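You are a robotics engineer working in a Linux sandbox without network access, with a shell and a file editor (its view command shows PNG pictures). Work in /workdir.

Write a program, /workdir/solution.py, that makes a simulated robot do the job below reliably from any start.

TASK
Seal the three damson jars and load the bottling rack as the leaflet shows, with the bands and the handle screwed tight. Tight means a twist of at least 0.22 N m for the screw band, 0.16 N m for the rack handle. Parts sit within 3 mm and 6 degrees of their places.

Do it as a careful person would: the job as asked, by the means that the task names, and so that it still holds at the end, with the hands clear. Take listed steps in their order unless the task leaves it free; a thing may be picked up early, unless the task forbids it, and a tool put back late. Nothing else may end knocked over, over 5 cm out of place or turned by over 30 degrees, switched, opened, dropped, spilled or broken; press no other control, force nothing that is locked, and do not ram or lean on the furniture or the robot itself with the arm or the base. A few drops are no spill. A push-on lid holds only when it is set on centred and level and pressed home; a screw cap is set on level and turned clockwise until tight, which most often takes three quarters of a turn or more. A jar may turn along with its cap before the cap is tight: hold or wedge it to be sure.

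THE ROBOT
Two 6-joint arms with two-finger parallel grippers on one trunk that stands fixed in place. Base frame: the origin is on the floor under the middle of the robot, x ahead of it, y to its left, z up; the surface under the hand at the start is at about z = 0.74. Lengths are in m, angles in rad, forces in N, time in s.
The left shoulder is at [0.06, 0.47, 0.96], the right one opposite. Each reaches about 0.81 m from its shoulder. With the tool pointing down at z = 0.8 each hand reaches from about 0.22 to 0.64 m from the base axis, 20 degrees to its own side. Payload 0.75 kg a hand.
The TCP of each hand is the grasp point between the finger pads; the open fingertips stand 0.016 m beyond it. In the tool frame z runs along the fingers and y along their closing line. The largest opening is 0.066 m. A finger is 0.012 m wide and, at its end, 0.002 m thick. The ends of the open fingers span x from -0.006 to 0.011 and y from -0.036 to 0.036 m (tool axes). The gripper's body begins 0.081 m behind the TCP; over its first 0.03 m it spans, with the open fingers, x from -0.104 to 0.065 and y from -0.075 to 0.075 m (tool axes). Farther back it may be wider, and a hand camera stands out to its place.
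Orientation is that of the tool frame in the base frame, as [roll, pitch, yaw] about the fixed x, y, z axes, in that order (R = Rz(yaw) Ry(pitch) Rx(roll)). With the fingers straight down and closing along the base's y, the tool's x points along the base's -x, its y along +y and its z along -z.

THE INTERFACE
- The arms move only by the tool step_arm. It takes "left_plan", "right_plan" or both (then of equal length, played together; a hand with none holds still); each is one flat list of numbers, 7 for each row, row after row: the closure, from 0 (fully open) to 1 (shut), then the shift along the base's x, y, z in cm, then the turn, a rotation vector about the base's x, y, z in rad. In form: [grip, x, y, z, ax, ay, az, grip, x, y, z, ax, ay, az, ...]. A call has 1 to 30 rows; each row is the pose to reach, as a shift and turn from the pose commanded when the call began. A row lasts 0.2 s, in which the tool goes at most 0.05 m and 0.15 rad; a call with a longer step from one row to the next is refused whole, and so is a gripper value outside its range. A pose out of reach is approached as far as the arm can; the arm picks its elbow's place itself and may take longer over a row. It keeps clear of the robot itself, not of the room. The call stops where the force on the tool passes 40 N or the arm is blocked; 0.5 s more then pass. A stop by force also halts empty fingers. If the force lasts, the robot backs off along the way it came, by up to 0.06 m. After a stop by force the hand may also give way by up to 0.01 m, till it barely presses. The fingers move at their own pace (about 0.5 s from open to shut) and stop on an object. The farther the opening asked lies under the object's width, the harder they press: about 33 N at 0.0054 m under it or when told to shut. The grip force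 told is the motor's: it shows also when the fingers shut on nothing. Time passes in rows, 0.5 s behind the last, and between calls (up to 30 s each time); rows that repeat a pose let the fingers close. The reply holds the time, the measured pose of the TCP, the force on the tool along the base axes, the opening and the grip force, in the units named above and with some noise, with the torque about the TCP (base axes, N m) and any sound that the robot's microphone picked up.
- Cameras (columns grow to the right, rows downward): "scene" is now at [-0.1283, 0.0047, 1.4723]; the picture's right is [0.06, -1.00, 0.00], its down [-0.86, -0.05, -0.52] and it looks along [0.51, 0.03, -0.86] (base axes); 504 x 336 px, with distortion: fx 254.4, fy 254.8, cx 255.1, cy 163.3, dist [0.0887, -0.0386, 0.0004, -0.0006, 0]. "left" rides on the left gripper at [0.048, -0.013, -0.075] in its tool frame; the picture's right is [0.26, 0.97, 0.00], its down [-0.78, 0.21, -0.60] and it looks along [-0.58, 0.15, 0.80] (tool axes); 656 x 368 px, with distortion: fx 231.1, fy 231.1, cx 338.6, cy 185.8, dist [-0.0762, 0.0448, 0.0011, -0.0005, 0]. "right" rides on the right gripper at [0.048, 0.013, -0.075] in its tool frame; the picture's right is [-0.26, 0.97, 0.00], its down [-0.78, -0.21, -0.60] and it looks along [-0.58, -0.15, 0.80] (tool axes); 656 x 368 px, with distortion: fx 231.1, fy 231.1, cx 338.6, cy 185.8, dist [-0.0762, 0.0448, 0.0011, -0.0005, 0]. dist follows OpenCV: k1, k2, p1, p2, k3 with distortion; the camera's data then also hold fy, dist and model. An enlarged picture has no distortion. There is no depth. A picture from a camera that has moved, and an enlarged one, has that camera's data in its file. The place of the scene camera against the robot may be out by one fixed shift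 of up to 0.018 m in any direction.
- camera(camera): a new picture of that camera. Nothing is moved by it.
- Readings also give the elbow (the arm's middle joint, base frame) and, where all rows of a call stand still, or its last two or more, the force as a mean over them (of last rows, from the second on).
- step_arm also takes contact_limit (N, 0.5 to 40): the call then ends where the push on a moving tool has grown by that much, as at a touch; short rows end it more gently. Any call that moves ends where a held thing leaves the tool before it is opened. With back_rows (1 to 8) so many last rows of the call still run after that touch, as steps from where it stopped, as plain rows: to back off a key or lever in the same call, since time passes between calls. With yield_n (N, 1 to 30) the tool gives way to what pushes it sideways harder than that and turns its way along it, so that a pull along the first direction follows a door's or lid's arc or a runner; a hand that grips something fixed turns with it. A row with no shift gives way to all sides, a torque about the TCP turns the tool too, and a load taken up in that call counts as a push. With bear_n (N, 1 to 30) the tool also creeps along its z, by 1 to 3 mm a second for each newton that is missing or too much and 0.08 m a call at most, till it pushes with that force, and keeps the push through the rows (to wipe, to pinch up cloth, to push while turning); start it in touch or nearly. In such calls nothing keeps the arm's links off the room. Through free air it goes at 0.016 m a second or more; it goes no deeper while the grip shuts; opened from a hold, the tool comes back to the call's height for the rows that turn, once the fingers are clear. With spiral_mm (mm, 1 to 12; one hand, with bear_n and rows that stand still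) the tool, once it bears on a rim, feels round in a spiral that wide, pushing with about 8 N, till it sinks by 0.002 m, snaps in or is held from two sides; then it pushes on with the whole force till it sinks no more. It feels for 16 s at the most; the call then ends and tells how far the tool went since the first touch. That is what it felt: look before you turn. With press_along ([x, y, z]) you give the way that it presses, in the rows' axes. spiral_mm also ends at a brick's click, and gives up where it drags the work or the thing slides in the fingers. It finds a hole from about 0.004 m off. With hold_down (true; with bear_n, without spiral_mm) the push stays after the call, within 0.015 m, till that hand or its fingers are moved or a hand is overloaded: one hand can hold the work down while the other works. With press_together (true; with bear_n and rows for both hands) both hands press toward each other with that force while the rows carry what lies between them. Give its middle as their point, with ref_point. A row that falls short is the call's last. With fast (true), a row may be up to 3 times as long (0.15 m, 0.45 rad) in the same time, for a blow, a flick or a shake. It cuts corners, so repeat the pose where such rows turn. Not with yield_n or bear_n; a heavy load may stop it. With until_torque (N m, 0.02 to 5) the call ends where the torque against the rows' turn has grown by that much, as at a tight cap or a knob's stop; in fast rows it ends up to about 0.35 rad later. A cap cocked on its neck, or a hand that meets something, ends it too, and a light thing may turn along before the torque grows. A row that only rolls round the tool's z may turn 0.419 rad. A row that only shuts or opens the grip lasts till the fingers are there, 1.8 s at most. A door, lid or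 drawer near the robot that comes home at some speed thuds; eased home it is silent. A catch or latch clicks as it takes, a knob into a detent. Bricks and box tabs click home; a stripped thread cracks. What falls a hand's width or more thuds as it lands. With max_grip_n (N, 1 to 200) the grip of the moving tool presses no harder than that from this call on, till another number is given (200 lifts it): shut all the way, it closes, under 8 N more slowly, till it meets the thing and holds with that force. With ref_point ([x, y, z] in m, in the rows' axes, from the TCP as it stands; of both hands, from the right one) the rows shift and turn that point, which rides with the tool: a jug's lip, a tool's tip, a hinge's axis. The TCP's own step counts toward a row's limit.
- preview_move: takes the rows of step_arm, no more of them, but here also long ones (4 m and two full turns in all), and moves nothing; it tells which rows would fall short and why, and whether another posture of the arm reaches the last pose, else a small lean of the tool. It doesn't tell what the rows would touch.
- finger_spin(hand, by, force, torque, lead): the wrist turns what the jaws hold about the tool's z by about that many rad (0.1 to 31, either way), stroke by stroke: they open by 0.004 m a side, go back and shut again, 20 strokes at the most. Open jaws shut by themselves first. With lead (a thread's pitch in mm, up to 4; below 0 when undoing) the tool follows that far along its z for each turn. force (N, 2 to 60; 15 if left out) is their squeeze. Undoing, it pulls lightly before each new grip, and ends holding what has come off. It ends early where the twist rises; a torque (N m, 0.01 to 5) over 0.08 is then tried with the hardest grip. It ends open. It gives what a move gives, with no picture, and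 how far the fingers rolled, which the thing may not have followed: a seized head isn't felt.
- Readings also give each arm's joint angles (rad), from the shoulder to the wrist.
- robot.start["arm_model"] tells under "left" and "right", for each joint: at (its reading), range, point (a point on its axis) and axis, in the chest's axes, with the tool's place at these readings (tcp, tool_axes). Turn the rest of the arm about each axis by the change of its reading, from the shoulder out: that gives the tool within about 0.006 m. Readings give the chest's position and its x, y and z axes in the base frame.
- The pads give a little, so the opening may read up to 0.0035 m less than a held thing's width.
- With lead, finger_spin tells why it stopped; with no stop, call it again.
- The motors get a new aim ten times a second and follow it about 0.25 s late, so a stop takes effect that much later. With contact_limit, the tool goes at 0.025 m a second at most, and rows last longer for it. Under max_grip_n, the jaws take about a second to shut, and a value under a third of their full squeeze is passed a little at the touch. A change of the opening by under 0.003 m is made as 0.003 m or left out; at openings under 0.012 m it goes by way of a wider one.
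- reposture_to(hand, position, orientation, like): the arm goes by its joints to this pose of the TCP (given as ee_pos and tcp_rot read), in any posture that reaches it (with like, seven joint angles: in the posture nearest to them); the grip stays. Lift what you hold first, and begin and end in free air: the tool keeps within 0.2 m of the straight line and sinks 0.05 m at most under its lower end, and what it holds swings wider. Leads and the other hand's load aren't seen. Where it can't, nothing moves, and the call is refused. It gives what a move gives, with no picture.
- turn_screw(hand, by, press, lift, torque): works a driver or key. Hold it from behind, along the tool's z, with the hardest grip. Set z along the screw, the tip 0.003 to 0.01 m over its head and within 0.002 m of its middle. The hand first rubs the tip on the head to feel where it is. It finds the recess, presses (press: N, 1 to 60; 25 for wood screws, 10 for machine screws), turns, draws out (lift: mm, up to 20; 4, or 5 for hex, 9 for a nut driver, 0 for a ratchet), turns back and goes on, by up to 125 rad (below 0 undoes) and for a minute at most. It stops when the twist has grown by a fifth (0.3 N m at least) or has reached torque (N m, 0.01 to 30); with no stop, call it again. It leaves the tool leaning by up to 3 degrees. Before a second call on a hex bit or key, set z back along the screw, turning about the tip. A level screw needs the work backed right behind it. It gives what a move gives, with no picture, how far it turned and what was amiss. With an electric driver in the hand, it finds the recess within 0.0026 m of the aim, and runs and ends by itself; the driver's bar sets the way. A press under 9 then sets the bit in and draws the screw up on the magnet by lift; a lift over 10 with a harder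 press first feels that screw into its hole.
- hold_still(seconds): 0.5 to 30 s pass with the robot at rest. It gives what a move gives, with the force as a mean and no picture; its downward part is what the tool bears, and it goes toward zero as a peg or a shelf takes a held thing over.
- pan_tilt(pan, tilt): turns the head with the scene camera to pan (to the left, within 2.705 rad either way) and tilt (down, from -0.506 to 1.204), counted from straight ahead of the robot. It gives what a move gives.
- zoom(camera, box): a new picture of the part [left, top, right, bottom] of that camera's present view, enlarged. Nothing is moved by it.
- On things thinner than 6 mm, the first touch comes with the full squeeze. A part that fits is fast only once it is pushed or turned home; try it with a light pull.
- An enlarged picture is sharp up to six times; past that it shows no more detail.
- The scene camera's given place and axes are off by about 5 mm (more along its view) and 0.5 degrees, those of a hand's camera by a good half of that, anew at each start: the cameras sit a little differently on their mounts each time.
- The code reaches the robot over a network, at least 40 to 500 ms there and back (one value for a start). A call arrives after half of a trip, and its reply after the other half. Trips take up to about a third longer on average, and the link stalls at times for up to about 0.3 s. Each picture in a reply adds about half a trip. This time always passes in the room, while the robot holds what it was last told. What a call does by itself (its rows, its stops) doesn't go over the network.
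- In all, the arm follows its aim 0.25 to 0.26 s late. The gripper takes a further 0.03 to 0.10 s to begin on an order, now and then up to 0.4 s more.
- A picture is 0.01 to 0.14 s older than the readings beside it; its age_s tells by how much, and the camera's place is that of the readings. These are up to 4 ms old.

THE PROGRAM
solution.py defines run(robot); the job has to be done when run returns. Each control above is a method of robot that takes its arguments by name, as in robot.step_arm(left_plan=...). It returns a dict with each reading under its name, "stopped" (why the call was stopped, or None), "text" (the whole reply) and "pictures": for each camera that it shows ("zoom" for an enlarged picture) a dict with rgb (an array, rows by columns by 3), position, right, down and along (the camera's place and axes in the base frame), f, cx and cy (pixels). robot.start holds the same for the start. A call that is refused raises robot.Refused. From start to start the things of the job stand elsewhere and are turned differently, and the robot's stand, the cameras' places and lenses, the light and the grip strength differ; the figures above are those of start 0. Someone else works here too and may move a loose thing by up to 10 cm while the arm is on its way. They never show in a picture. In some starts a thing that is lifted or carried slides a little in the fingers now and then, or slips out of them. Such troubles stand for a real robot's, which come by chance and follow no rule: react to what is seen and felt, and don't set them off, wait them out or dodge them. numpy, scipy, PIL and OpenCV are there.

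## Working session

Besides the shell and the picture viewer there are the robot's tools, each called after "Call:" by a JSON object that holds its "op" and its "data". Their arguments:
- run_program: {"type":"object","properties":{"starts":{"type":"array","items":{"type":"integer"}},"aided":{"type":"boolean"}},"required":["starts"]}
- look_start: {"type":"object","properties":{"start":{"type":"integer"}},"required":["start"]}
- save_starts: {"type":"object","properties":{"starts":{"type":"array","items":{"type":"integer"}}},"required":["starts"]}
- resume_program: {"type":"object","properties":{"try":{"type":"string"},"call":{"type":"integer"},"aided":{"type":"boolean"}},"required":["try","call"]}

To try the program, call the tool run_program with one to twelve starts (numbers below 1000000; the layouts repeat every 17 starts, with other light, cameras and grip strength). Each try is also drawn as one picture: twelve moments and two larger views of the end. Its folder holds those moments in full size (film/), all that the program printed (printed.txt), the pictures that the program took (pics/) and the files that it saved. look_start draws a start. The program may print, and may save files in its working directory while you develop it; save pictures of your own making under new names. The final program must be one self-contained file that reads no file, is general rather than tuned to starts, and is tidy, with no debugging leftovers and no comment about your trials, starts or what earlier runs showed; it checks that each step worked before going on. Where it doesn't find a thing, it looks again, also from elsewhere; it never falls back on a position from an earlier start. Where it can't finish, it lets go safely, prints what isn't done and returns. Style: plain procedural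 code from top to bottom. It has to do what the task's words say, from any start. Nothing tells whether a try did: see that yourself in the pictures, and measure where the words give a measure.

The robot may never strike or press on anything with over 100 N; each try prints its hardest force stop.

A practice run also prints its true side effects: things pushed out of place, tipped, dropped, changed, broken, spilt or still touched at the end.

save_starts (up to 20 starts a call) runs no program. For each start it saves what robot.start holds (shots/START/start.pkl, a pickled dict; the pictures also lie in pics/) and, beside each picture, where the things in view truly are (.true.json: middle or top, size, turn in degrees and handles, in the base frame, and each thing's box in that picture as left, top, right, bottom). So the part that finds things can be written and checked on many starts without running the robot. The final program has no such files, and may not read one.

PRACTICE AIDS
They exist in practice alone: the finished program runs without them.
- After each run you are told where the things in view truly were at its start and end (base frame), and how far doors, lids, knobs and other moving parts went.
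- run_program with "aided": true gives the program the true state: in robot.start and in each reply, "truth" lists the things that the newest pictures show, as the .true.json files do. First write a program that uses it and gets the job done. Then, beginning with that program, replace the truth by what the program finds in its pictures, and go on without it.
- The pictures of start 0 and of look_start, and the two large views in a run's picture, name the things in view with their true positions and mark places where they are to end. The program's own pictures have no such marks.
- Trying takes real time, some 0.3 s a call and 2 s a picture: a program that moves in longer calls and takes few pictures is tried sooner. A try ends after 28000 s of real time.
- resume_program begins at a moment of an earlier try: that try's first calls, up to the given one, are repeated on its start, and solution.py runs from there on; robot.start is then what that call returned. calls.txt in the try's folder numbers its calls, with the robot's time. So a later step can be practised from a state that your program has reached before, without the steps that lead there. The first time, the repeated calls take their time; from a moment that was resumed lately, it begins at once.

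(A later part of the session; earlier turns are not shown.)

```bash
cd /workdir && cat src/a_core.py src/c_vision.py
```

```text
"""Seal three damson jars and load the bottling rack as the leaflet shows."""
import cv2
import numpy as np
from scipy.optimize import least_squares
from scipy.spatial.transform import Rotation

# ---------------------------------------------------------------- geometry

TABLE = 0.74
UP = np.array([0.0, 0.0, 1.0])
EYE = np.eye(3)
DOWN = np.diag([-1.0, 1.0, -1.0])


def norm(v):
    return float(np.linalg.norm(v))


def unit(v):
    return np.asarray(v, float) / max(norm(v), 1e-12)


def cross(a, b):
    return np.array([a[1] * b[2] - a[2] * b[1], a[2] * b[0] - a[0] * b[2], a[0] * b[1] - a[1] * b[0]])


def rx(a):
    c, s = np.cos(a), np.sin(a)
    return np.array([[1, 0, 0], [0, c, -s], [0, s, c]])


def ry(a):
    c, s = np.cos(a), np.sin(a)
    return np.array([[c, 0, s], [0, 1, 0], [-s, 0, c]])


def rz(a):
    c, s = np.cos(a), np.sin(a)
    return np.array([[c, -s, 0], [s, c, 0], [0, 0, 1]])


def turn(v):
    """The rotation matrix of a rotation vector."""
    return cv2.Rodrigues(np.asarray(v, float))[0]


def turn_of(R):
    """The rotation vector of a rotation matrix."""
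    return Rotation.from_matrix(R).as_rotvec()


def angle(a, b):
    return float(np.arctan2(norm(cross(a, b)), np.dot(a, b)))


def swing(a, b):
    """The smallest rotation that takes direction a to direction b."""
    axis = cross(a, b)
    if norm(axis) < 1e-9:
        axis = cross(a, [0.6, 0.7, 0.3])
    return turn(unit(axis) * angle(a, b))


def heading(a):
    return np.array([np.cos(a), np.sin(a), 0.0])


def compose(a, b):
    """Poses are (position, rotation) pairs; this is pose b, given in frame a, in a's own frame of reference."""
    return a[0] + a[1] @ b[0], a[1] @ b[1]


def invert(a):
    return -a[1].T @ a[0], a[1].T


def shifted(a, d):
    return a[0] + d, a[1]


# ---------------------------------------------------------------- the arms' kinematics

SIDE = {"left": -1, "right": 1}
OTHER = {"left": "right", "right": "left"}
SHOULDER = {hand: np.array([0.06, -0.47 * s, 0.96]) for hand, s in SIDE.items()}
UPPER_ARM = np.array([0.05955, 0.0, 0.3])
FOREARM = 0.3
WRIST_TO_TCP = 0.1997
LINK_TO_TOOL = np.array([[0, 0, 1.0], [0, 1, 0], [-1, 0, 0]])
# Joint ranges that are used: the elbow stays bent and the wrist stays away from its straight, singular posture.
JOINT_MIN = np.array([-1.2, -1.1, 0.42, -2.9, 0.28, -2.97])
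JOINT_MAX = np.array([1.7, 1.17, 2.9, 2.9, 2.12, 2.97])
MAX_OPENING = 0.066

ARM = {}


def chain(hand, q):
    """The nominal tool pose at joint angles q, with the joints' axes and a point on each."""
    s, base = SIDE[hand], SHOULDER[hand]
    waist = rz(s * q[0])
    upper = waist @ ry(q[1])
    fore = upper @ ry(q[2] - np.pi / 2)
    rolled = fore @ rx(s * q[3])
    palm = rolled @ ry(q[4]) @ rx(s * q[5])
    elbow = base + upper @ UPPER_ARM
    wrist = elbow + FOREARM * fore[:, 0]
    axes = np.array([s * UP, waist[:, 1], waist[:, 1], s * fore[:, 0], rolled[:, 1], s * palm[:, 0]])
    points = np.array([base, base, elbow, wrist, wrist, wrist])
    return wrist + WRIST_TO_TCP * palm[:, 0], palm @ LINK_TO_TOOL, axes, points


def forward(hand, q):
    return chain(hand, q)[:2]


def inverse(hand, pose):
    """Joint angles for a nominal tool pose, or None where it is out of reach."""
    s, palm = SIDE[hand], pose[1] @ LINK_TO_TOOL.T
    w = pose[0] - WRIST_TO_TCP * palm[:, 0] - SHOULDER[hand]
    out, a, d = np.hypot(w[0], w[1]), norm(UPPER_ARM), norm(w)
    if not 0.05 < d < a + FOREARM - 1e-4:
        return None
    kink = np.arctan2(UPPER_ARM[0], UPPER_ARM[2])
    waist = np.arctan2(w[1], w[0])
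    lift = np.arctan2(out, w[2]) - np.arccos((a * a + d * d - FOREARM ** 2) / (2 * a * d)) - kink
    bend = np.pi - np.arccos((a * a + FOREARM ** 2 - d * d) / (2 * a * FOREARM)) + kink
    M = (rz(waist) @ ry(lift + bend - np.pi / 2)).T @ palm
    return np.array([s * waist, lift, bend, s * np.arctan2(M[1, 0], -M[2, 0]),
                     np.arccos(np.clip(M[0, 0], -1, 1)), s * np.arctan2(M[0, 1], M[0, 2])])


def gravity_levers(q):
    """How hard the arm's weight pulls on each joint, as a lever arm in m."""
    pitch = q[1] + q[2] - np.pi / 2
    upper = UPPER_ARM[0] * np.cos(q[1]) + UPPER_ARM[2] * np.sin(q[1])
    palm = 0.03 * (np.cos(pitch) * np.cos(q[4]) - np.sin(pitch) * np.cos(q[3]) * np.sin(q[4]))
    fore = 0.52 * FOREARM * np.cos(pitch) + palm
    twist = -0.03 * np.cos(pitch) * np.sin(q[3]) * np.sin(q[4])
    nod = 0.03 * (np.cos(pitch) * np.cos(q[3]) * np.cos(q[4]) - np.sin(pitch) * np.sin(q[4]))
    return np.array([0.0, 0.83 * upper + fore, fore, twist, nod, 0.0])


# An arm's errors: joint zeros (6), bending under its weight (6), base shift and turn (6), camera shift and turn (6).
ERROR_SPREAD = np.array([0.02, 0.02, 0.02, 0.03, 0.03, 0.04, 1e-6, 0.03, 0.06, 0.1, 0.1, 1e-6,
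                         0.008, 0.008, 0.008, 0.01, 0.01, 0.01, 0.004, 0.004, 0.004, 0.008, 0.008, 0.008])


def camera_pose(hand, q, errors=None):
    """Where a hand's camera truly is when its arm reads q."""
    e = ARM[hand]["errors"] if errors is None else errors
    p, R = forward(hand, q + e[:6] + e[6:12] * gravity_levers(q))
    B = turn(e[15:18])
    flange = SHOULDER[hand] + e[12:15] + B @ (p - SHOULDER[hand]), B @ R
    mount = ARM[hand]["mount"]
    return compose(flange, (mount[0] + e[18:21], turn(e[21:24]) @ mount[1]))


def tool_pose(hand, q=None):
    """Where the fingers truly are when the arm reads q (by default: now)."""
    return compose(camera_pose(hand, ARM[hand]["q"] if q is None else q), ARM[hand]["fingers"])


def joints_for(hand, pose, margin=0.0):
    """The readings at which the fingers truly have this pose, or None where the arm cannot take it."""
    e, mount = ARM[hand]["errors"], ARM[hand]["mount"]
    camera = compose(pose, invert(ARM[hand]["fingers"]))
    p, R = compose(camera, invert((mount[0] + e[18:21], turn(e[21:24]) @ mount[1])))
    B = turn(-e[15:18])
    q = inverse(hand, (SHOULDER[hand] + B @ (p - SHOULDER[hand] - e[12:15]), B @ R))
    if q is None:
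        return None
    q = q - e[:6]
    q = q - e[6:12] * gravity_levers(q)
    q[5] = (q[5] + np.pi) % (2 * np.pi) - np.pi
    return q if (q > JOINT_MIN + margin).all() and (q < JOINT_MAX - margin).all() else None


# ---------------------------------------------------------------- the parts' shapes

def tube(r_out, z0, z1, edges="tbw", r_in=0.0, x=0.0, y=0.0):
    """A tube or cylinder, sizes in mm. Edges that show: t(op) and b(ottom) rims, T and B inner rims, w(all).

    A g among them marks glass, which hides only glass.
    """
    return (x / 1e3, y / 1e3, r_in / 1e3, r_out / 1e3, z0 / 1e3, z1 / 1e3, edges)


CUPS = [0.0662 * heading(np.pi / 2 + k * 2 * np.pi / 3) for k in range(3)]
SHAPE = {
    "rack": [tube(104.6, 0, 4, "t"), tube(13.8, 4, 20, "tw"), tube(3, 20, 34, "tw")]
    + [tube(34.4, 4, 26, "tTw", 31.3, 1e3 * c[0], 1e3 * c[1]) for c in CUPS],
    "jar": [tube(30, 0, 64, "bwg"), tube(26, 64, 84, "g"), tube(20.2, 84, 92, "g"), tube(27.3, 3, 63, "w"),
            tube(23, 63, 81, "")],
    "ring": [tube(26, 0, 2.4, "tbTBw", 21)],
    "lid": [tube(26, 0, 9.2)],
    "band": [tube(30, 0, 21.4, "bBw", 28), tube(30, 21.4, 22.8, "tTB", 20.2)],
    "handle": [tube(13.3, 0, 3.9, "tbBw", 3.3), tube(7.5, 3.9, 95.2, "w"), tube(17, 95.2, 135, "tbTw", 3.5)],
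    "thermometer": [tube(2.5, 0, 85, "w"), tube(21, 85, 98)],
}
# Arcs that show on a jar's glass top: radius, height, from and to which angle off the viewer, darker inside (1) or out.
JAR_ARCS = [(20.0, 84.3, 0, 50, -1), (23.2, 80.7, 0, 150, 1), (26.7, 78.0, 0, 90, 1), (26.4, 80.4, 0, 30, -1),
            (25.9, 83.9, 30, 180, 1), (20.0, 91.9, 70, 180, 1), (20.6, 84.0, 135, 180, 1), (29.3, 65.3, 60, 115, 1)]
HEIGHT = {kind: max(t[5] for t in tubes) for kind, tubes in SHAPE.items()}
RADIUS = {kind: max(t[3] for t in tubes) for kind, tubes in SHAPE.items()}
SIZE = {kind: np.hypot(HEIGHT[kind], RADIUS[kind]) for kind in SHAPE}
# Parts that stand out by their colour are found by their outline in this mix of the log red, green and blue.
TINT = {"ring": np.array([1.0, -1.0, 0.0]), "band": np.array([0.4, 0.6, -1.0]), "jar": np.array([-0.5, -0.4, -0.3])}


def middle(kind, pose):
    return pose[0] + pose[1][:, 2] * HEIGHT[kind] / 2


def opaque(kind):
    return [t for t in SHAPE[kind] if "g" not in t[6]]


def hidden(eye, points, tubes, slack=0.0003):
    """Which of the points lie behind one of the tubes, seen from eye (all in the tubes' frame)."""
    ray, out = points - eye, np.zeros(len(points), bool)
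    a = ray[:, 0] ** 2 + ray[:, 1] ** 2 + 1e-18
    dz = np.where(np.abs(ray[:, 2]) < 1e-9, 1e-9, ray[:, 2])
    for x, y, r_in, r_out, z0, z1, _ in tubes:
        ox, oy = eye[0] - x, eye[1] - y
        b, c = ray[:, 0] * ox + ray[:, 1] * oy, ox * ox + oy * oy
        t0, t1 = (z0 + slack - eye[2]) / dz, (z1 - slack - eye[2]) / dz
        square = b * b - a * (c - (r_out - slack) ** 2)
        root = np.sqrt(np.maximum(square, 0))
        enter = np.maximum(np.maximum(np.minimum(t0, t1), 0), (-b - root) / a)
        leave = np.minimum(np.minimum(np.maximum(t0, t1), 1), (-b + root) / a)
        hit = (square > 0) & (enter < leave)
        if r_in > 0:
            square = b * b - a * (c - (r_in + slack) ** 2)
            root = np.sqrt(np.maximum(square, 0))
            hit &= ~((square > 0) & ((-b - root) / a <= enter) & ((-b + root) / a >= leave))
        out |= hit
    return out


def outline(kind, pose, eye, step):
    """Points on the part's visible edges, a step apart, with their tangents and outward directions."""
    eye, layers = pose[1].T @ (eye - pose[0]), {}
    for x, y, r_in, r_out, z0, z1, edges in SHAPE[kind]:
        found = layers.setdefault("g" in edges, [np.zeros((0, 9))])
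        for mark, r, z, cap, wall in (("t", r_out, z1, 1, 1), ("b", r_out, z0, -1, 1),
                                      ("T", r_in, z1, 1, -1), ("B", r_in, z0, -1, -1)):
            if mark in edges:
                a = np.linspace(0, 2 * np.pi, max(8, int(2 * np.pi * r / step)), endpoint=False)
                radial = np.stack([np.cos(a), np.sin(a), 0 * a], 1)
                P = [x, y, z] + r * radial
                rim = np.hstack([P, radial[:, [1, 0, 2]] * [-1, 1, 0], wall * radial + cap * UP])
                if kind in TINT:
                    rim = rim[cap * (eye[2] - z) * wall * ((eye - P) * radial).sum(1) < 0]
                found.append(rim)
        off = np.hypot(eye[0] - x, eye[1] - y)
        if "w" in edges and off > r_out:
            n = max(1, int((z1 - z0) / step))
            heights = np.outer(z0 + (z1 - z0) * (np.arange(n) + 0.5) / n, UP)
            for sign in (-1, 1):
                radial = heading(np.arctan2(eye[1] - y, eye[0] - x) + sign * np.arccos(r_out / off))
                found.append(np.hstack([[x, y, 0] + r_out * radial + heights, np.tile(np.r_[UP, radial], (n, 1))]))
    layers = {glass: np.vstack(found) for glass, found in layers.items()}
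    found = [P[~hidden(eye, P[:, :3], SHAPE[kind] if glass else opaque(kind))] for glass, P in layers.items()]
    for r, z, start, end, sign in JAR_ARCS if kind == "jar" else ():
        a = np.arange(np.radians(start), np.radians(end), 700 * step / r) + 350 * step / r
        a = np.arctan2(eye[1], eye[0]) + np.r_[a, -a]
        radial = np.stack([np.cos(a), np.sin(a), 0 * a], 1)
        found.append(np.hstack([(r * radial + z * UP) / 1e3, radial[:, [1, 0, 2]] * [-1, 1, 0], sign * radial]))
    found = np.vstack(found)
    return pose[0] + found[:, :3] @ pose[1].T, found[:, 3:6] @ pose[1].T, found[:, 6:] @ pose[1].T


# ---------------------------------------------------------------- pictures

def project(view, points):
    X = (np.asarray(points) - view["pose"][0]) @ view["pose"][1]
    depth = np.maximum(X[..., 2], 1e-3)
    x, y = X[..., 0] / depth, X[..., 1] / depth
    if view["dist"] is not None:
        k1, k2, p1, p2, k3 = view["dist"]
        r2 = np.minimum(x * x + y * y, 4.0)
        k = 1 + r2 * (k1 + r2 * (k2 + r2 * k3))
        x, y = x * k + 2 * p1 * x * y + p2 * (r2 + 2 * x * x), y * k + p1 * (r2 + 2 * y * y) + 2 * p2 * x * y
    return np.stack([view["cx"] + view["fx"] * x, view["cy"] + view["fy"] * y], -1)


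def read_view(picture):
    """A picture with its camera's data as read; "log" is its smoothed logarithm, "mask" what is not to be used."""
    u, _, vt = np.linalg.svd(np.stack([picture["right"], picture["down"], picture["along"]], 1))
    rgb = np.asarray(picture["rgb"])
    return {"rgb": rgb, "log": cv2.GaussianBlur(np.log(rgb.astype(np.float32) + 20), (0, 0), 0.8),
            "pose": (np.array(picture["position"], float), u @ vt), "mask": np.zeros(rgb.shape[:2], bool),
            "fx": picture["f"], "fy": picture.get("fy", picture["f"]), "cx": picture["cx"], "cy": picture["cy"],
            "dist": picture.get("dist")}


def in_view(view, pixels, border=3):
    rows, cols = view["mask"].shape
    u, v = pixels[..., 0], pixels[..., 1]
    inside = (u > border) & (u < cols - 1 - border) & (v > border) & (v < rows - 1 - border)
    inside[inside] = ~view["mask"][v[inside].astype(int), u[inside].astype(int)]
    return inside


def pixel_size(view, point):
    """The length in m that one pixel covers at a point."""
    return max(0.03, (point - view["pose"][0]) @ view["pose"][1][:, 2]) / view["fx"]


def sample(image, pixels):
    pixels = pixels.astype(np.float32)
    return cv2.remap(image, pixels[..., 0], pixels[..., 1], cv2.INTER_LINEAR, borderMode=cv2.BORDER_REPLICATE)


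def image_edges(view, P, tangent, outward):
    """Pixels of edge points, and the edges' outward normals in the picture."""
    p = project(view, P)
    along = project(view, P + 1e-4 * tangent) - p
    n = along[:, ::-1] * [1, -1] / (np.linalg.norm(along, axis=1)[:, None] + 1e-12)
    n *= np.where(((project(view, P + 1e-4 * outward) - p) * n).sum(1) < 0, -1, 1)[:, None]
    return p, n


def seen_edges(view, kind, pose, covers=(), spacing=5.0):
    """A part's edge points that no other part (covers: kind and pose) hides, with their pixels and normals."""
    eye = view["pose"][0]
    P, tangent, outward = outline(kind, pose, eye, max(spacing * pixel_size(view, pose[0]), 0.0008))
    keep = (P - eye) @ view["pose"][1][:, 2] > 0.02
    for other, (p, R) in covers:
        keep &= ~hidden(R.T @ (eye - p), (P - p) @ R, opaque(other), -0.0003)
    return (P[keep],) + image_edges(view, P[keep], tangent[keep], outward[keep])


def nearest_edges(view, tint, p, n, reach):
    """For each pixel, the offset along its normal to the best edge within about reach pixels, and that edge's weight."""
    step = max(0.5, reach / 6)
    s = np.arange(-np.ceil(2 * reach / step) - 2, np.ceil(2 * reach / step) + 2.5) * step
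    line = p[:, None] + s[:, None] * n[:, None]
    side = (n[:, ::-1] * [1, -1])[:, None]
    profile = sum(sample(view["log"], line + k * side) for k in (-1.2, 0, 1.2)) / 3
    rise = (profile[:, 2:] - profile[:, :-2]) / min(2 * step, 2.5)
    g = np.linalg.norm(rise, axis=2) if tint is None else np.maximum(-rise @ tint, 0) * 1.5
    peaks = (g[:, 1:-1] > g[:, :-2]) & (g[:, 1:-1] >= g[:, 2:])
    score = np.sqrt(np.minimum(g[:, 1:-1], 0.3)) * peaks * np.exp(-0.5 * (s[2:-2] / reach) ** 2)
    i, rows = score.argmax(1) + 1, np.arange(len(g))
    a, b, c = g[rows, i - 1], g[rows, i], g[rows, i + 1]
    real = score.max(1) > 0
    offset = s[i + 1] + step * 0.5 * (a - c) / np.minimum(a - 2 * b + c, -1e-9) * real
    return offset, np.clip((b - 0.012) / 0.05, 0, 1) * real


def edge_field(view, tint, blur):
    """Two images that tell each pixel's edge direction, weighted by how distinct the edge is."""
    key = (None if tint is None else tuple(tint), round(blur, 1))
    if key not in view:
        image = view["log"] if tint is None else (view["log"] @ tint.astype(np.float32))[..., None]
        gy, gx = np.gradient(image, axis=(0, 1))
        xx, yy, xy = (gx * gx).sum(2), (gy * gy).sum(2), (gx * gy).sum(2)
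        if tint is None:
            field = np.dstack([xx - yy, 2 * xy]) / (xx + yy + 0.045 ** 2)[..., None]
        else:
            field = -np.dstack([gx, gy]) / np.sqrt(xx + yy + 0.08 ** 2)[..., None]
        field[view["mask"]] = 0
        field[[0, -1]] = field[:, [0, -1]] = 0
        view[key] = cv2.GaussianBlur(field.astype(np.float32), (0, 0), blur)
    return view[key]


def edge_match(view, tint, pixels, n, blur):
    """How well edges with normals n lie on the picture's edges, summed, for each row of their pixels."""
    if tint is None:
        n = np.stack([n[:, 0] ** 2 - n[:, 1] ** 2, 2 * n[:, 0] * n[:, 1]], 1)
    return np.einsum("spk,pk->s", sample(edge_field(view, tint, blur), pixels), n)


def moved(pose, centre, motion):
    """The pose after a motion: a shift and a rotation vector about centre."""
    R = turn(motion[3:])
    return centre + motion[:3] + R @ (pose[0] - centre), R @ pose[1]


def slide(view, parts, centre, spread, motion, reach, depth, covers, rolls):
    """Search a grid around motion, reach across the line of sight and depth along it, for the best matches of edges."""
    size, (eye, axes), now = pixel_size(view, centre), view["pose"], centre + motion[:3]
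    stride = max(0.7, reach / size / 11)
    steps = np.arange(-np.ceil(reach / size / stride), np.ceil(reach / size / stride) + 1) * stride
    ray, freedom = unit(now - eye), np.diag(np.square(spread[:3]))
    to_pixels = (project(view, now + 1e-3 * EYE) - project(view, now)).T / 1e-3
    across = freedom @ to_pixels.T @ np.linalg.inv(to_pixels @ freedom @ to_pixels.T)
    depths = np.linspace(-depth, depth, 5) if depth > 2 * stride * size else [0.0]
    grid = np.stack(np.meshgrid(steps, steps, depths), -1).reshape(-1, 3) @ np.vstack([across.T, ray])
    peaks = []
    for roll in rolls:
        trial = np.r_[motion[:3], turn_of(turn(roll * (UP if spread[3] < spread[5] else ray)) @ turn(motion[3:]))]
        placed = [(kind, moved(pose, centre, trial)) for kind, pose in parts]
        score, count = np.zeros(len(grid)), 1
        for i, (kind, pose) in enumerate(placed):
            P, p, n = seen_edges(view, kind, pose, list(covers) + placed[:i] + placed[i + 1:], 8.0)
            if len(p):
                flow = np.stack([project(view, P + 1e-3 * d) - p for d in EYE]).reshape(3, -1) / 1e-3
                score += edge_match(view, TINT.get(kind), p + (grid @ flow).reshape(len(grid), -1, 2), n, 0.6 * stride)
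                count += len(p)
        score *= np.exp(-0.01 * np.square((motion[:3] + grid) / spread[:3]).sum(1)) / count
        for _ in range(3):
            i = score.argmax()
            peaks.append((score[i], trial + np.r_[grid[i], 0, 0, 0]))
            apart = grid - grid[i]
            score[np.linalg.norm(apart - 0.8 * np.outer(apart @ ray, ray), axis=1) < 2.2 * stride * size] = -1
    peaks.sort(key=lambda peak: -peak[0])
    return [motion for score, motion in peaks[:4] if score >= min(0.7 * peaks[0][0], peaks[0][0])]


def refine(edges_at, centre, spread, motion, reach):
    """Least squares for the motion that lays edges on the pictures'.

    edges_at(motion) lists (view, tint, points, pixels, normals); spread is the prior's (3 m, 3 rad); reach is in m.
    """
    prior, motion = np.diag(1 / np.square(spread)), np.array(motion, float)
    fit = {"motion": motion, "good": 0.0, "count": 0, "info": 0 * prior}
    for wide in list(reach * 0.75 ** np.arange(max(2, int(np.log(reach / 0.0002) / 0.29)))) + [0]:
        rows = []
        for view, tint, P, p, n in edges_at(motion):
            keep = in_view(view, p)
            if keep.any():
                P, p, n, size = P[keep], p[keep], n[keep], pixel_size(view, centre)
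                floor = max(1.0, 0.0003 / size)
                width = max(floor, wide / size)
                offset, weight = nearest_edges(view, tint, p, n, width)
                J = np.stack([((project(view, P + 1e-4 * d) - p) * n).sum(1) for d in EYE], 1) / 1e-4
                J = np.hstack([J, np.cross(P - centre - motion[:3], J)])
                rows.append(np.column_stack([J / width, offset / width, weight, np.full(len(P), width / floor)]))
        if not rows:
            return fit
        rows = np.vstack(rows)
        J, offset, weight, step = rows[:, :6], rows[:, 6], rows[:, 7], np.zeros(6)
        trust = min(1.0, 60 / len(rows)) / 0.4 ** 2
        for _ in range(4):
            w = trust * weight / (1 + ((offset - J @ step) / 0.5) ** 2)
            info = (J * w[:, None]).T @ J
            step = np.linalg.solve(info + prior, J.T @ (w * offset) - prior @ motion)
        motion = np.r_[motion[:3] + step[:3], turn_of(turn(step[3:]) @ turn(motion[3:]))]
        good = float(np.mean((np.abs(offset - J @ step) * rows[:, 8] < 0.9) * np.minimum(1, 2 * weight)))
        fit = {"motion": motion, "good": good, "count": len(rows), "info": info}
    return fit


def align(views, parts, spread, search=0.0, covers=(), reach=0.001, roll=0.0):
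    """Fit parts (kind and pose), moving as one body, to the views; fit["pose"] is that of the first part.

    They may be off by search (m) and roll (rad) as a whole, and after that their edges by reach (m).
    """
    centre = middle(*parts[0])

    def edges_at(motion):
        now = [(k, moved(pose, centre, motion)) for k, pose in parts]
        return [(view, TINT.get(k)) + seen_edges(view, k, pose, list(covers) + now[:i] + now[i + 1:])
                for view in views for i, (k, pose) in enumerate(now)]

    starts, spread, rolls = [np.zeros(6)], np.array(spread), np.linspace(-roll, roll, 5 if roll else 1)
    if search:
        depth = min(0.016, 2 / norm(unit(centre - views[0]["pose"][0]) / spread[:3]))
        starts = [slide(views[0], parts, centre, spread, rough, 0.3 * search, 0.6 * depth, covers, 0.3 * rolls)[0]
                  for rough in slide(views[0], parts, centre, spread, starts[0], search, depth, covers, rolls)]
    fit = max((refine(edges_at, centre, spread, start, max(reach, search / 25)) for start in starts),
              key=lambda fit: fit["good"] * fit["count"] ** 0.3 - 0.02 * norm(fit["motion"] / spread) ** 2)
    fit["pose"], fit["centre"] = moved(parts[0][1], centre, fit["motion"]), centre + fit["motion"][:3]
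    return fit
```

```bash
cd /workdir && cat src/d_motion.py src/e_space.py src/f_look.py
```

```text
# ---------------------------------------------------------------- moving the arms

WORLD = {"parts": [], "boxes": []}
# The joints are springs with friction: N m per rad, and the sag and half dead band in rad (per m of gravity lever).
STIFFNESS = np.array([43.0, 265.0, 227.0, 10.6, 37.1, 10.4])
SAG = np.array([0.0, 0.076, 0.04, 0.45, 0.45, 0.0])
DEAD_BAND = np.array([0.002, 0.008, 0.0065, 0.003, 0.0045, 0.003])
BAND_PER_SAG = np.array([0.0, 0.53, 0.4, 0.0, 0.0, 0.0])
SHOULDER_LAG = 0.08  # further behind its command than this, the shoulder has no torque left to lift the arm
JOINT_SCATTER = np.array([0.0013, 0.0018, 0.0027, 0.0025, 0.0025, 0.0022])
NO_PUSH = np.zeros(6)


def read_pose(reply, hand):
    return np.array(reply[hand + "_ee_pos"]), Rotation.from_euler("xyz", reply[hand + "_tcp_rot"]).as_matrix()


def take_readings(reply):
    for hand, arm in ARM.items():
        if hand + "_ee_pos" in reply:
            rough, q = np.delete(reply[hand + "_joint angles"], 2), inverse(hand, read_pose(reply, hand))
            arm["q"] = q if q is not None and np.abs(q - rough).max() < 0.01 else rough
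            arm["width"] = reply[hand + "_gripper_width"]


def order(name, **arguments):
    reply = getattr(WORLD["robot"], name)(**arguments)
    take_readings(reply)
    return reply


def jacobian(hand, q, point=(0.0, 0.0, 0.0)):
    """How a point of the tool shifts, and the tool turns, with each joint."""
    p, R, axes, points = chain(hand, q)
    return np.vstack([np.cross(axes, p + R @ point - points).T, axes.T])


def aim_for(hand, q, way, push=NO_PUSH):
    """The command that leaves the readings at q, each joint coming its way (1, -1, 0), while the tool exerts push."""
    arm = ARM[hand]
    sag = SAG * gravity_levers(q) - jacobian(hand, q).T @ (push + np.r_[0, 0, arm["weight"], 0, 0, 0]) / STIFFNESS
    return q - sag - arm["sag"] + way * (DEAD_BAND + BAND_PER_SAG * np.abs(sag) + arm["band"])


def send(hand, aims, **options):
    """Command joint angles one after the other, a row each; steps too long for a row are divided."""
    arm, poses, last = ARM[hand], [], ARM[hand]["aim"]
    for aim in aims:
        a, b = forward(hand, last), forward(hand, aim)
        n = int(max(norm(b[0] - a[0]) / 0.042, norm(turn_of(b[1] @ a[1].T)) / 0.135)) + 1
        poses += [last + (aim - last) * (i + 1) / n for i in range(n)]
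        last = aim
    while poses:
        start, plan = forward(hand, arm["aim"]), []
        for aim in poses[:30]:
            p, R = forward(hand, aim)
            plan += [arm["closure"], *(100 * (p - start[0])), *turn_of(R @ start[1].T)]
        reply = order("step_arm", **{hand + "_plan": [float(x) for x in plan]}, **options)
        arm["aim"], poses = poses[:30][-1], poses[30:]
        trouble = reply["stopped"] or any("out of reach" in key for key in reply)
        if trouble:
            arm["aim"], arm["lost"] = aim_for(hand, arm["q"], 0), True
            raise RuntimeError(f"the {hand} arm was stopped: {reply['stopped'] or 'out of reach'}")
    return reply


def recover_command(hand):
    """After a stop the arm's command is not known; give it an absolute one where it stands."""
    arm = ARM[hand]
    aim = aim_for(hand, np.clip(arm["q"], JOINT_MIN, JOINT_MAX), 0)
    p, R = forward(hand, aim)
    order("reposture_to", hand=hand, position=p.tolist(), orientation=Rotation.from_matrix(R).as_euler("xyz").tolist(),
          like=np.insert(aim, 2, 0.0).tolist())
    arm["aim"], arm["lost"] = aim, False


def drive(hand, path, push=NO_PUSH, free=True, **options):
    """Lead the readings through the joint angles of path. In free air, the miss teaches the arm's sag and friction."""
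    arm = ARM[hand]
    at, way, run, aims = arm["q"].copy(), np.zeros(6), np.zeros(6), []
    for q in path:
        step = np.where(np.abs(q - at) > 0.0005, q - at, 0)
        run = np.where(step * run < 0, 0, run) + step
        way = np.sign(run)
        if not aims:
            aims.append(aim_for(hand, at, 0.8 * way, push))
        spare = SHOULDER_LAG - (at - aim_for(hand, at, -1, push))[1]
        rows = int(max(0.0, -step[1]) / max(0.01, 1.4 * spare)) + 1
        aims += [aim_for(hand, at + step * (i + 1) / rows, way, push) for i in range(rows)]
        at = at + step
    reply = send(hand, aims + [aims[-1], aim_for(hand, at, 0, push)], **options)
    if free:
        miss = np.clip(arm["q"] - at, -0.01, 0.01) * (np.abs(run) > 0.004)
        arm["sag"] = np.clip(arm["sag"] + 0.2 * miss, -0.015, 0.015)
        arm["band"] = np.clip(arm["band"] - 0.1 * way * miss, -0.5 * DEAD_BAND, DEAD_BAND)
    return reply


def reachable(hand, pose):
    q = joints_for(hand, pose)
    if q is None:
        raise RuntimeError(f"the {hand} arm cannot reach there")
    return q


def between(a, b, share):
    """The pose this share of the way from a to b."""
    return a[0] + share * (b[0] - a[0]), turn(share * turn_of(b[1] @ a[1].T)) @ a[1]


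def line_to(hand, pose, step):
    """Joint angles along the straight way from the fingers' present pose."""
    start = tool_pose(hand)
    n = int(max(norm(pose[0] - start[0]) / step, norm(turn_of(pose[1] @ start[1].T)) / 0.1)) + 1
    path = [joints_for(hand, between(start, pose, (i + 1) / n)) for i in range(n - 1)]
    return [q for q in path if q is not None] + [reachable(hand, pose)]


def glide(hand, pose, step=0.012, **options):
    return drive(hand, line_to(hand, pose, step), **options)


def settle(hand, pose, point, slack, tries=6):
    """Bring a point of the tool to within slack (m along x, y, z, and rad) of its place in pose.

    Every joint that moves adds its own scatter, so each try moves only those that are worth it.
    """
    goal, scale = pose[0] + pose[1] @ point, 1 / np.r_[slack, slack[3], slack[3]]
    for attempt in range(tries + 1):
        q, now = ARM[hand]["q"], tool_pose(hand)
        miss = scale * np.r_[goal - now[0] - now[1] @ point, turn_of(pose[1] @ now[1].T)]
        if norm(miss) < 1 + 0.1 * attempt or attempt == tries:
            return norm(miss)
        J, choices = scale[:, None] * jacobian(hand, q, point), []
        for pick in range(1, 64):
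            used = np.array([pick >> j & 1 for j in range(6)], bool)
            step = np.zeros(6)
            step[used] = np.linalg.solve(J[:, used].T @ J[:, used] + 400 * np.eye(used.sum()), J[:, used].T @ miss)
            choices.append((norm(miss - J @ step) ** 2 + norm(J[:, used] * JOINT_SCATTER[used]) ** 2, step))
        drive(hand, [q + min(choices, key=lambda choice: choice[0])[1]])


def set_jaws(hand, width, force=200):
    """Open the jaws to a width, or with width 0 shut them with no more than this force; gives the opening."""
    ARM[hand]["closure"] = float(np.clip(1 - width / MAX_OPENING, 0, 1))
    send(hand, [ARM[hand]["aim"]] * (3 if width else 5), max_grip_n=force)
    return ARM[hand]["width"]


def start_arms(robot):
    WORLD["robot"] = robot
    for hand in SIDE:
        lens = read_view(robot.start["pictures"][hand])
        mount = compose(invert(read_pose(robot.start, hand)), lens["pose"])
        ARM[hand] = {"lens": lens, "mount": mount, "fingers": invert(mount), "errors": np.zeros(24), "closure": 0.0,
                     "sag": np.zeros(6), "band": np.zeros(6), "weight": 0.0, "lost": True, "held": None}
    take_readings(robot.start)
    for hand in SIDE:
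        recover_command(hand)


# ---------------------------------------------------------------- free space

PAD = 0.0023  # the middle of the fingertips lies this far along the tool's x
TIP = 0.016
DECK = (np.array([-0.1, 0.0, 0.7]), EYE), np.array([0.272, 0.8, 0.135])
PARK = np.array([0.0, -0.28, 1.85, 0.0, 1.57, 0.0])


def finger_section(back, width, side):
    """The corners of a finger's cross-section this far (mm) behind its tip, in the tool's frame."""
    return [(x / 1e3, side * (width / 2 + y / 1e3), TIP - back / 1e3)
            for x in (-2.6 - 0.385 * back, 7.1 + 0.25 * back) for y in (0.1 * back, min(1.7 + 0.5 * back, 27))]


def hand_spheres(width):
    """Spheres (x, y, z, radius in the tool's frame) that cover the gripper, its camera and the wrist."""
    spheres = []
    for side in (-1, 1):
        for back in (0, 4, 9, 15, 22, 30, 39, 49, 60, 72):
            a, b, c, d = np.array(finger_section(back, width, side))
            spheres += [(*p, 0.0) for p in (a, b, c, d, (a + c) / 2, (b + d) / 2)]
    body = [(0, y, -85, 23) for y in (-56, -28, 0, 28, 56)] + [(52, y, -82, 17) for y in (-14, 14)]
    body += [(30, 0, -95, 22), (-50, 0, -110, 29), (-80, 0, -112, 31)] + [(0, 0, z, 38) for z in (-120, -160, -200)]
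    return np.vstack([spheres, np.array(body) / 1e3])


def part_spheres(kind):
    """Points over a part's outside, as spheres of no size in its own frame."""
    rims = [r * heading(a) + z * UP for _, _, _, r, z0, z1, _ in SHAPE[kind]
            for z in np.linspace(z0, z1, int((z1 - z0) / 0.015) + 2)
            for a in np.linspace(0, 2 * np.pi, 12 if r > 0.01 else 4, endpoint=False)]
    return np.column_stack([rims, np.zeros(len(rims))])


def carried(pose, spheres):
    return np.column_stack([pose[0] + spheres[:, :3] @ pose[1].T, spheres[:, 3]])


def gap_to_part(spheres, kind, pose):
    """The least distance from the spheres to a part; below zero they are in it."""
    P = (spheres[:, :3] - pose[0]) @ pose[1]
    x, y, r_in, r_out, z0, z1 = np.array([t[:6] for t in SHAPE[kind]]).T[:, :, None]
    r = np.hypot(P[:, 0] - x, P[:, 1] - y)
    dr, dz = np.maximum(r - r_out, np.where(r_in > 0.01, r_in - r, -1)), np.maximum(z0 - P[:, 2], P[:, 2] - z1)
    outside = np.hypot(np.maximum(dr, 0), np.maximum(dz, 0))
    return float((outside + np.minimum(np.maximum(dr, dz), 0) - spheres[:, 3]).min())


def gap_to_box(spheres, pose, half):
    d = np.abs((spheres[:, :3] - pose[0]) @ pose[1]) - half
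    return float((np.linalg.norm(np.maximum(d, 0), axis=1) + np.minimum(d.max(1), 0) - spheres[:, 3]).min())


def gap(spheres, skip=(), enough=0.03):
    """The least distance, up to enough, from the spheres to the things on the table and the room around it."""
    low, high = spheres[:, :3].min(0) - 0.04 - enough, spheres[:, :3].max(0) + 0.04 + enough
    gaps = [enough] + [gap_to_box(spheres, pose, half) for pose, half in [DECK] + WORLD["boxes"]]
    for part in WORLD["parts"]:
        p = part["pose"][0]
        if not part.get("hand") and not any(part is other for other in skip):
            if (p > low - SIZE[part["kind"]]).all() and (p < high + SIZE[part["kind"]]).all():
                gaps.append(gap_to_part(spheres, part["kind"], part["pose"]))
    return min(gaps)


def headroom(spheres):
    return float((spheres[:, 2] - spheres[:, 3]).min()) - TABLE


def arm_spheres(hand, q, tool_spheres):
    """Spheres over the forearm and all that the tool carries, at readings q."""
    elbow, wrist = chain(hand, q)[3][2:4]
    forearm = [(*(elbow + share * (wrist - elbow)), 0.04) for share in (0.0, 0.25, 0.5, 0.75)]
    return np.vstack([carried(tool_pose(hand, q), tool_spheres), forearm])


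def tool_spheres(hand):
    """The gripper as it is, with the part it holds."""
    spheres, part = hand_spheres(ARM[hand]["width"]), ARM[hand]["held"]
    return spheres if part is None else np.vstack([spheres, carried(part["grip"], part_spheres(part["kind"]))])


def raised(hand, q, height):
    """Joint angles that lift the tool straight up, or where that is out of reach, by the shoulder."""
    pose = tool_pose(hand, q)
    higher = joints_for(hand, shifted(pose, height * UP))
    if higher is not None and np.abs(higher - q).max() < 0.8:
        return higher
    return q - np.array([0, height / max(0.25, norm((pose[0] - SHOULDER[hand])[:2])), 0, 0, 0, 0])


def joint_path(hand, stations):
    """Steps of a row's length from one set of joint angles to the next; a jar is kept upright on the way."""
    path, part = [], ARM[hand]["held"]
    for a, b in zip(stations, stations[1:]):
        n = int(max(norm(forward(hand, b)[0] - forward(hand, a)[0]) / 0.03, np.abs(b - a).max() / 0.12)) + 1
        for i in range(n):
            q = a + (b - a) * (i + 1) / n
            if part is not None and part["kind"] == "jar" and i < n - 1:
                p, R = tool_pose(hand, q)
                level = joints_for(hand, (p, swing(R @ part["grip"][1][:, 2], UP) @ R))
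                q = level if level is not None and np.abs(level - q).max() < 0.5 else q
            path.append(q)
    return path


def travel(hand, goal):
    """Take the arm to joint angles goal, over whatever stands in the way."""
    if ARM[hand]["lost"]:
        recover_command(hand)
    start, spheres, best = ARM[hand]["q"], tool_spheres(hand), (-np.inf, None)

    def room(q):
        around = arm_spheres(hand, q, spheres)
        return min(gap(around), headroom(around))

    ends = [(tool_pose(hand, q)[0], min(room(q), 0.02) - 0.002) for q in (start, goal)]
    heights = [tool_pose(hand, q)[0][2] - TABLE for q in (start, goal)]
    for level in (0.0, 0.07, 0.11, 0.15, 0.19, 0.23, 0.28, 0.33):
        over = [raised(hand, q, level - z) if level > z else q for q, z in zip((start, goal), heights)]
        path = joint_path(hand, [start] + [q for q in over if q is not start and q is not goal] + [goal]
                          if level else [start, goal])
        spare = min(room(q) - min([0.02] + [need + 0.3 * norm((tool_pose(hand, q)[0] - p)[:2]) for p, need in ends])
                    for q in path)
        if spare > best[0]:
            best = spare, path
        if spare >= 0:
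            break
    if best[0] < -0.012:
        raise RuntimeError(f"no free way for the {hand} arm")
    drive(hand, best[1])


def park(hand):
    if np.abs(ARM[hand]["q"] - PARK).max() > 0.1:
        travel(hand, PARK)


# ---------------------------------------------------------------- looking with the hands' cameras

SIGHT = unit([-0.25, 0.0, 0.97])  # a line of sight, in the tool's axes, that passes well clear of the fingers


def hand_view(hand, points=None):
    """A picture from a hand's camera, enlarged to the points if any, with the camera's true pose and the fingers masked."""
    arm = ARM[hand]
    if points is None:
        view = read_view(order("camera", camera=hand)["pictures"][hand])
    else:
        box = zoom_box(dict(arm["lens"], pose=camera_pose(hand, arm["q"])), points)
        view = read_view(order("zoom", camera=hand, box=box)["pictures"]["zoom"])
    q = inverse(hand, compose(view["pose"], invert(arm["mount"])))
    arm["q"] = view["q"] = q if q is not None and np.abs(q - arm["q"]).max() < 0.05 else arm["q"]
    view["pose"], view["tool"] = camera_pose(hand, view["q"]), tool_pose(hand, view["q"])
    mask_fingers(view, arm["width"])
    return view


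def zoom_box(lens, points):
    """The part of a camera's picture, of the same proportions, that holds the points."""
    whole = np.array(lens["rgb"].shape[1::-1], float)
    pixels = np.clip(project(lens, points), 0, whole)
    half = whole / 2 * np.clip((np.ptp(pixels, axis=0) / whole).max(), 0.2, 1)
    centre = np.clip((pixels.min(0) + pixels.max(0)) / 2, half, whole - half)
    return np.r_[centre - half, centre + half].round().tolist()


def surroundings(kind, pose, margin):
    """Points around a part, a margin away from it."""
    points = carried(pose, part_spheres(kind))[:, :3]
    return np.vstack([points + margin * d for d in np.vstack([EYE, -EYE])])


def mask_fingers(view, width):
    mask = np.zeros(view["mask"].shape, np.uint8)
    p, R = view["tool"]
    for side in (-1, 1):
        for near, far in ((0, 15), (15, 30), (30, 44), (44, 52), (52, 64), (64, 75)):
            corners = np.array(finger_section(near, width, side) + finger_section(far, width, side))
            corners[:, 0] *= np.where(corners[:, 2] < -0.03, 1.15, 1)
            pixels = np.clip(project(view, p + corners @ R.T), -4000, 4000).astype(np.int32)
            cv2.fillConvexPoly(mask, cv2.convexHull(pixels), 1)
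    rim = int(0.006 * view["fx"]) + 2
    view["mask"] = cv2.dilate(mask, np.ones((2 * rim + 1, 2 * rim + 1), np.uint8)) > 0


def finger_edges(width):
    """Points on the fingers' outlines near their tips, with tangents and outward directions, in the tool's frame."""
    rows = []
    for s in (-1, 1):
        front, back = np.array([0.0071, s * width / 2, TIP]), np.array([-0.0026, s * width / 2, TIP])
        for start, along, outward, n in ((front, back - front, (0, -s, 1), 8),
                                         (front + [0, s * 0.0017, 0], (0.0042, s * 0.0079, -0.0196), (1, s, 1), 12),
                                         (back, (-0.0101, s * 0.0028, -0.0264), (-1, -s, 0), 12)):
            rows += [np.r_[start + np.array(along) * (i + 1) / (n + 1), unit(along), unit(outward)] for i in range(n)]
    return np.split(np.array(rows), 3, axis=1)


def calibrate_fingers(hand, views):
    """Find where the open fingers lie from the camera, which sits a little off its given place."""
    arm, centre = ARM[hand], TIP * UP
    P, tangent, outward = finger_edges(arm["width"])
    views = [dict(view, pose=arm["mount"], mask=np.zeros_like(view["mask"])) for view in views]

    def edges_at(motion):
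        p, R = moved((np.zeros(3), EYE), centre, motion)
        return [(view, -np.ones(3) / 3, p + P @ R.T) + image_edges(view, p + P @ R.T, tangent @ R.T, outward @ R.T)
                for view in views]

    fit = refine(edges_at, centre, [0.004] * 3 + [0.004] * 3, np.zeros(6), 0.006)
    if fit["good"] < 0.5:
        raise RuntimeError(f"the {hand} fingers are not seen")
    arm["fingers"] = compose(invert(arm["mount"]), moved((np.zeros(3), EYE), centre, fit["motion"]))


def viewpoints(hand, target, distance, height, tries=200):
    """Joint angles from which a hand's camera sees the target at this distance, the gripper staying this high."""
    random, found, spheres = np.random.default_rng(0), [], tool_spheres(hand)
    outward = np.arctan2(*(target - SHOULDER[hand])[1::-1])
    for veer, lean, spin in random.uniform([-0.7, -0.5, -1.6], [0.7, 0.8, 1.6], (tries, 3)):
        R = rz(outward + veer) @ ry(-lean) @ rz(spin) @ DOWN
        q = joints_for(hand, (target - R @ (distance * SIGHT + ARM[hand]["mount"][0]), R), 0.06)
        if q is not None:
            around = arm_spheres(hand, q, spheres)
            if headroom(around) > height and gap(around) > 0.025:
                found.append(q)
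    return found


def rack_sighting(hand, view, search):
    """The rack's pose in the camera's frame, with the weights (a 6 by 6 root of information) of its errors; or None."""
    fit = align([view], [("rack", WORLD["rack"]["pose"])], [0.03] * 3 + [0.08] * 3, search, reach=0.003,
                roll=0.1 if search > 0.02 else 0.0)
    if fit["good"] < 0.4 or fit["count"] < 80:
        return None
    axes = np.kron(np.eye(2), view["pose"][1])
    scatter = np.linalg.inv(axes.T @ fit["info"] @ axes + np.eye(6)) + np.diag([0.0003 ** 2] * 3 + [0.002 ** 2] * 3)
    return hand, view["q"], compose(invert(view["pose"]), fit["pose"]), np.linalg.cholesky(np.linalg.inv(scatter)).T


def solve_errors(sightings):
    """The arms' errors and the rack's place that explain all sightings best."""
    p, R = WORLD["rack"]["pose"]

    def unpack(x):
        errors = {hand: x[3 + 24 * i:27 + 24 * i] * ERROR_SPREAD for i, hand in enumerate(SIDE)}
        return errors, (p + [0.03 * x[0], 0.03 * x[1], 0], rz(0.2 * x[2]) @ R)

    def misses(x):
        (errors, rack), out = unpack(x), [x]
        for hand, q, seen, weights in sightings:
            expected = compose(invert(camera_pose(hand, q, errors[hand])), rack)
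            out.append(weights @ np.r_[middle("rack", expected) - middle("rack", seen),
                                       cv2.Rodrigues(expected[1] @ seen[1].T)[0].ravel()])
        return np.concatenate(out)

    start = np.concatenate([np.zeros(3)] + [ARM[hand]["errors"] / ERROR_SPREAD for hand in SIDE])
    best = least_squares(misses, start, max_nfev=4)
    best = least_squares(misses, best.x, loss="soft_l1", f_scale=2.0, max_nfev=6)
    errors, WORLD["rack"]["pose"] = unpack(best.x)
    for hand in SIDE:
        ARM[hand]["errors"] = errors[hand]
    return np.abs(best.fun[51:]).reshape(-1, 6).mean(1)


def calibrate_arm(hand, sightings):
    """Look at the rack from postures far apart and learn where the arm's camera and fingers truly are."""
    target, views, visited = middle("rack", WORLD["rack"]["pose"]), [], []
    choices = viewpoints(hand, target, 0.29, 0.14) + viewpoints(hand, target, 0.23, 0.125)
    for _ in range(min(12, len(choices))):
        seen = sum(sighting[0] == hand for sighting in sightings)
        if seen == 7:
            break
        if seen:
            q = max(choices, key=lambda q: min(norm((q - other) * [3, 2, 2, 1, 1.5, 0.6]) for other in visited))
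        else:
            q = sorted(choices, key=lambda q: abs(q[3]) + abs(q[5]) - q[4])[len(visited)]
        visited.append(q)
        travel(hand, q)
        view = hand_view(hand)
        views.append(view)
        if len(views) <= 3:
            calibrate_fingers(hand, views)
            view["tool"] = tool_pose(hand, view["q"])
            mask_fingers(view, ARM[hand]["width"])
        sighting = rack_sighting(hand, view, 0.05 if seen < 3 else 0.02)
        if sighting:
            sightings.append(sighting)
            solve_errors(sightings)
    if sum(sighting[0] == hand for sighting in sightings) < 4:
        raise RuntimeError(f"the {hand} camera does not find the rack")
    park(hand)


def table_grid(step, height=0.0):
    """Points over the part of the table that the arms can work on."""
    x, y = np.meshgrid(np.arange(0.19, 0.77, step), np.arange(-0.6, 0.69, step))
    return np.column_stack([x.ravel(), y.ravel(), np.full(x.size, TABLE + height)])


def joined_view(camera, lens, points, times):
    """Enlarged pictures of all the points, put together into one; lens is a plain picture from that camera."""
    whole, pixels = np.array(lens["rgb"].shape[1::-1], float), project(lens, points)
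    pixels = pixels[((pixels > 0) & (pixels < whole)).all(1)]
    size, low, high = whole / times, pixels.min(0), pixels.max(0)
    counts, tiles = np.ceil((high - low) / (size - 5)).astype(int), []
    for cell in np.ndindex(*counts):
        corner = np.clip((low + high - size) / 2 + (cell - (counts - 1) / 2) * (size - 5), 0, whole - size)
        if ((pixels > corner + 3) & (pixels < corner + size - 3)).all(1).any():
            tiles.append(order("zoom", camera=camera, box=np.r_[corner, corner + size].tolist())["pictures"]["zoom"])
    f = times * lens["fx"]
    spans = [(np.array([[0, 0], tile["rgb"].shape[1::-1]]) - [tile["cx"], tile["cy"]]) * f / tile["f"] for tile in tiles]
    centre = -np.min(spans, axis=(0, 1))
    cols, rows = (np.max(spans, axis=(0, 1)) + centre).astype(int)
    rgb, filled = np.zeros((rows, cols, 3), np.uint8), np.zeros((rows, cols), bool)
    for tile, span in zip(tiles, spans):
        warp = np.column_stack([np.eye(2) * f / tile["f"], span[0] + centre])
        inside = cv2.warpAffine(np.ones(tile["rgb"].shape[:2], np.float32), warp, (cols, rows)) > 0.999
        rgb[inside] = cv2.warpAffine(np.asarray(tile["rgb"]), warp, (cols, rows))[inside]
        filled |= inside
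    view = read_view(dict(tiles[-1], rgb=rgb, f=f, fy=f, cx=centre[0], cy=centre[1]))
    view["mask"] = cv2.dilate(np.uint8(~filled), np.ones((9, 9), np.uint8)) > 0
    return view


def scene_view():
    """The whole table, enlarged, from the head."""
    for hand in SIDE:
        park(hand)
    order("pan_tilt", pan=0.08, tilt=0.9)
    lens = read_view(order("camera", camera="scene")["pictures"]["scene"])
    return joined_view("scene", lens, np.vstack([table_grid(0.02), table_grid(0.02, 0.11)]), 5)
```

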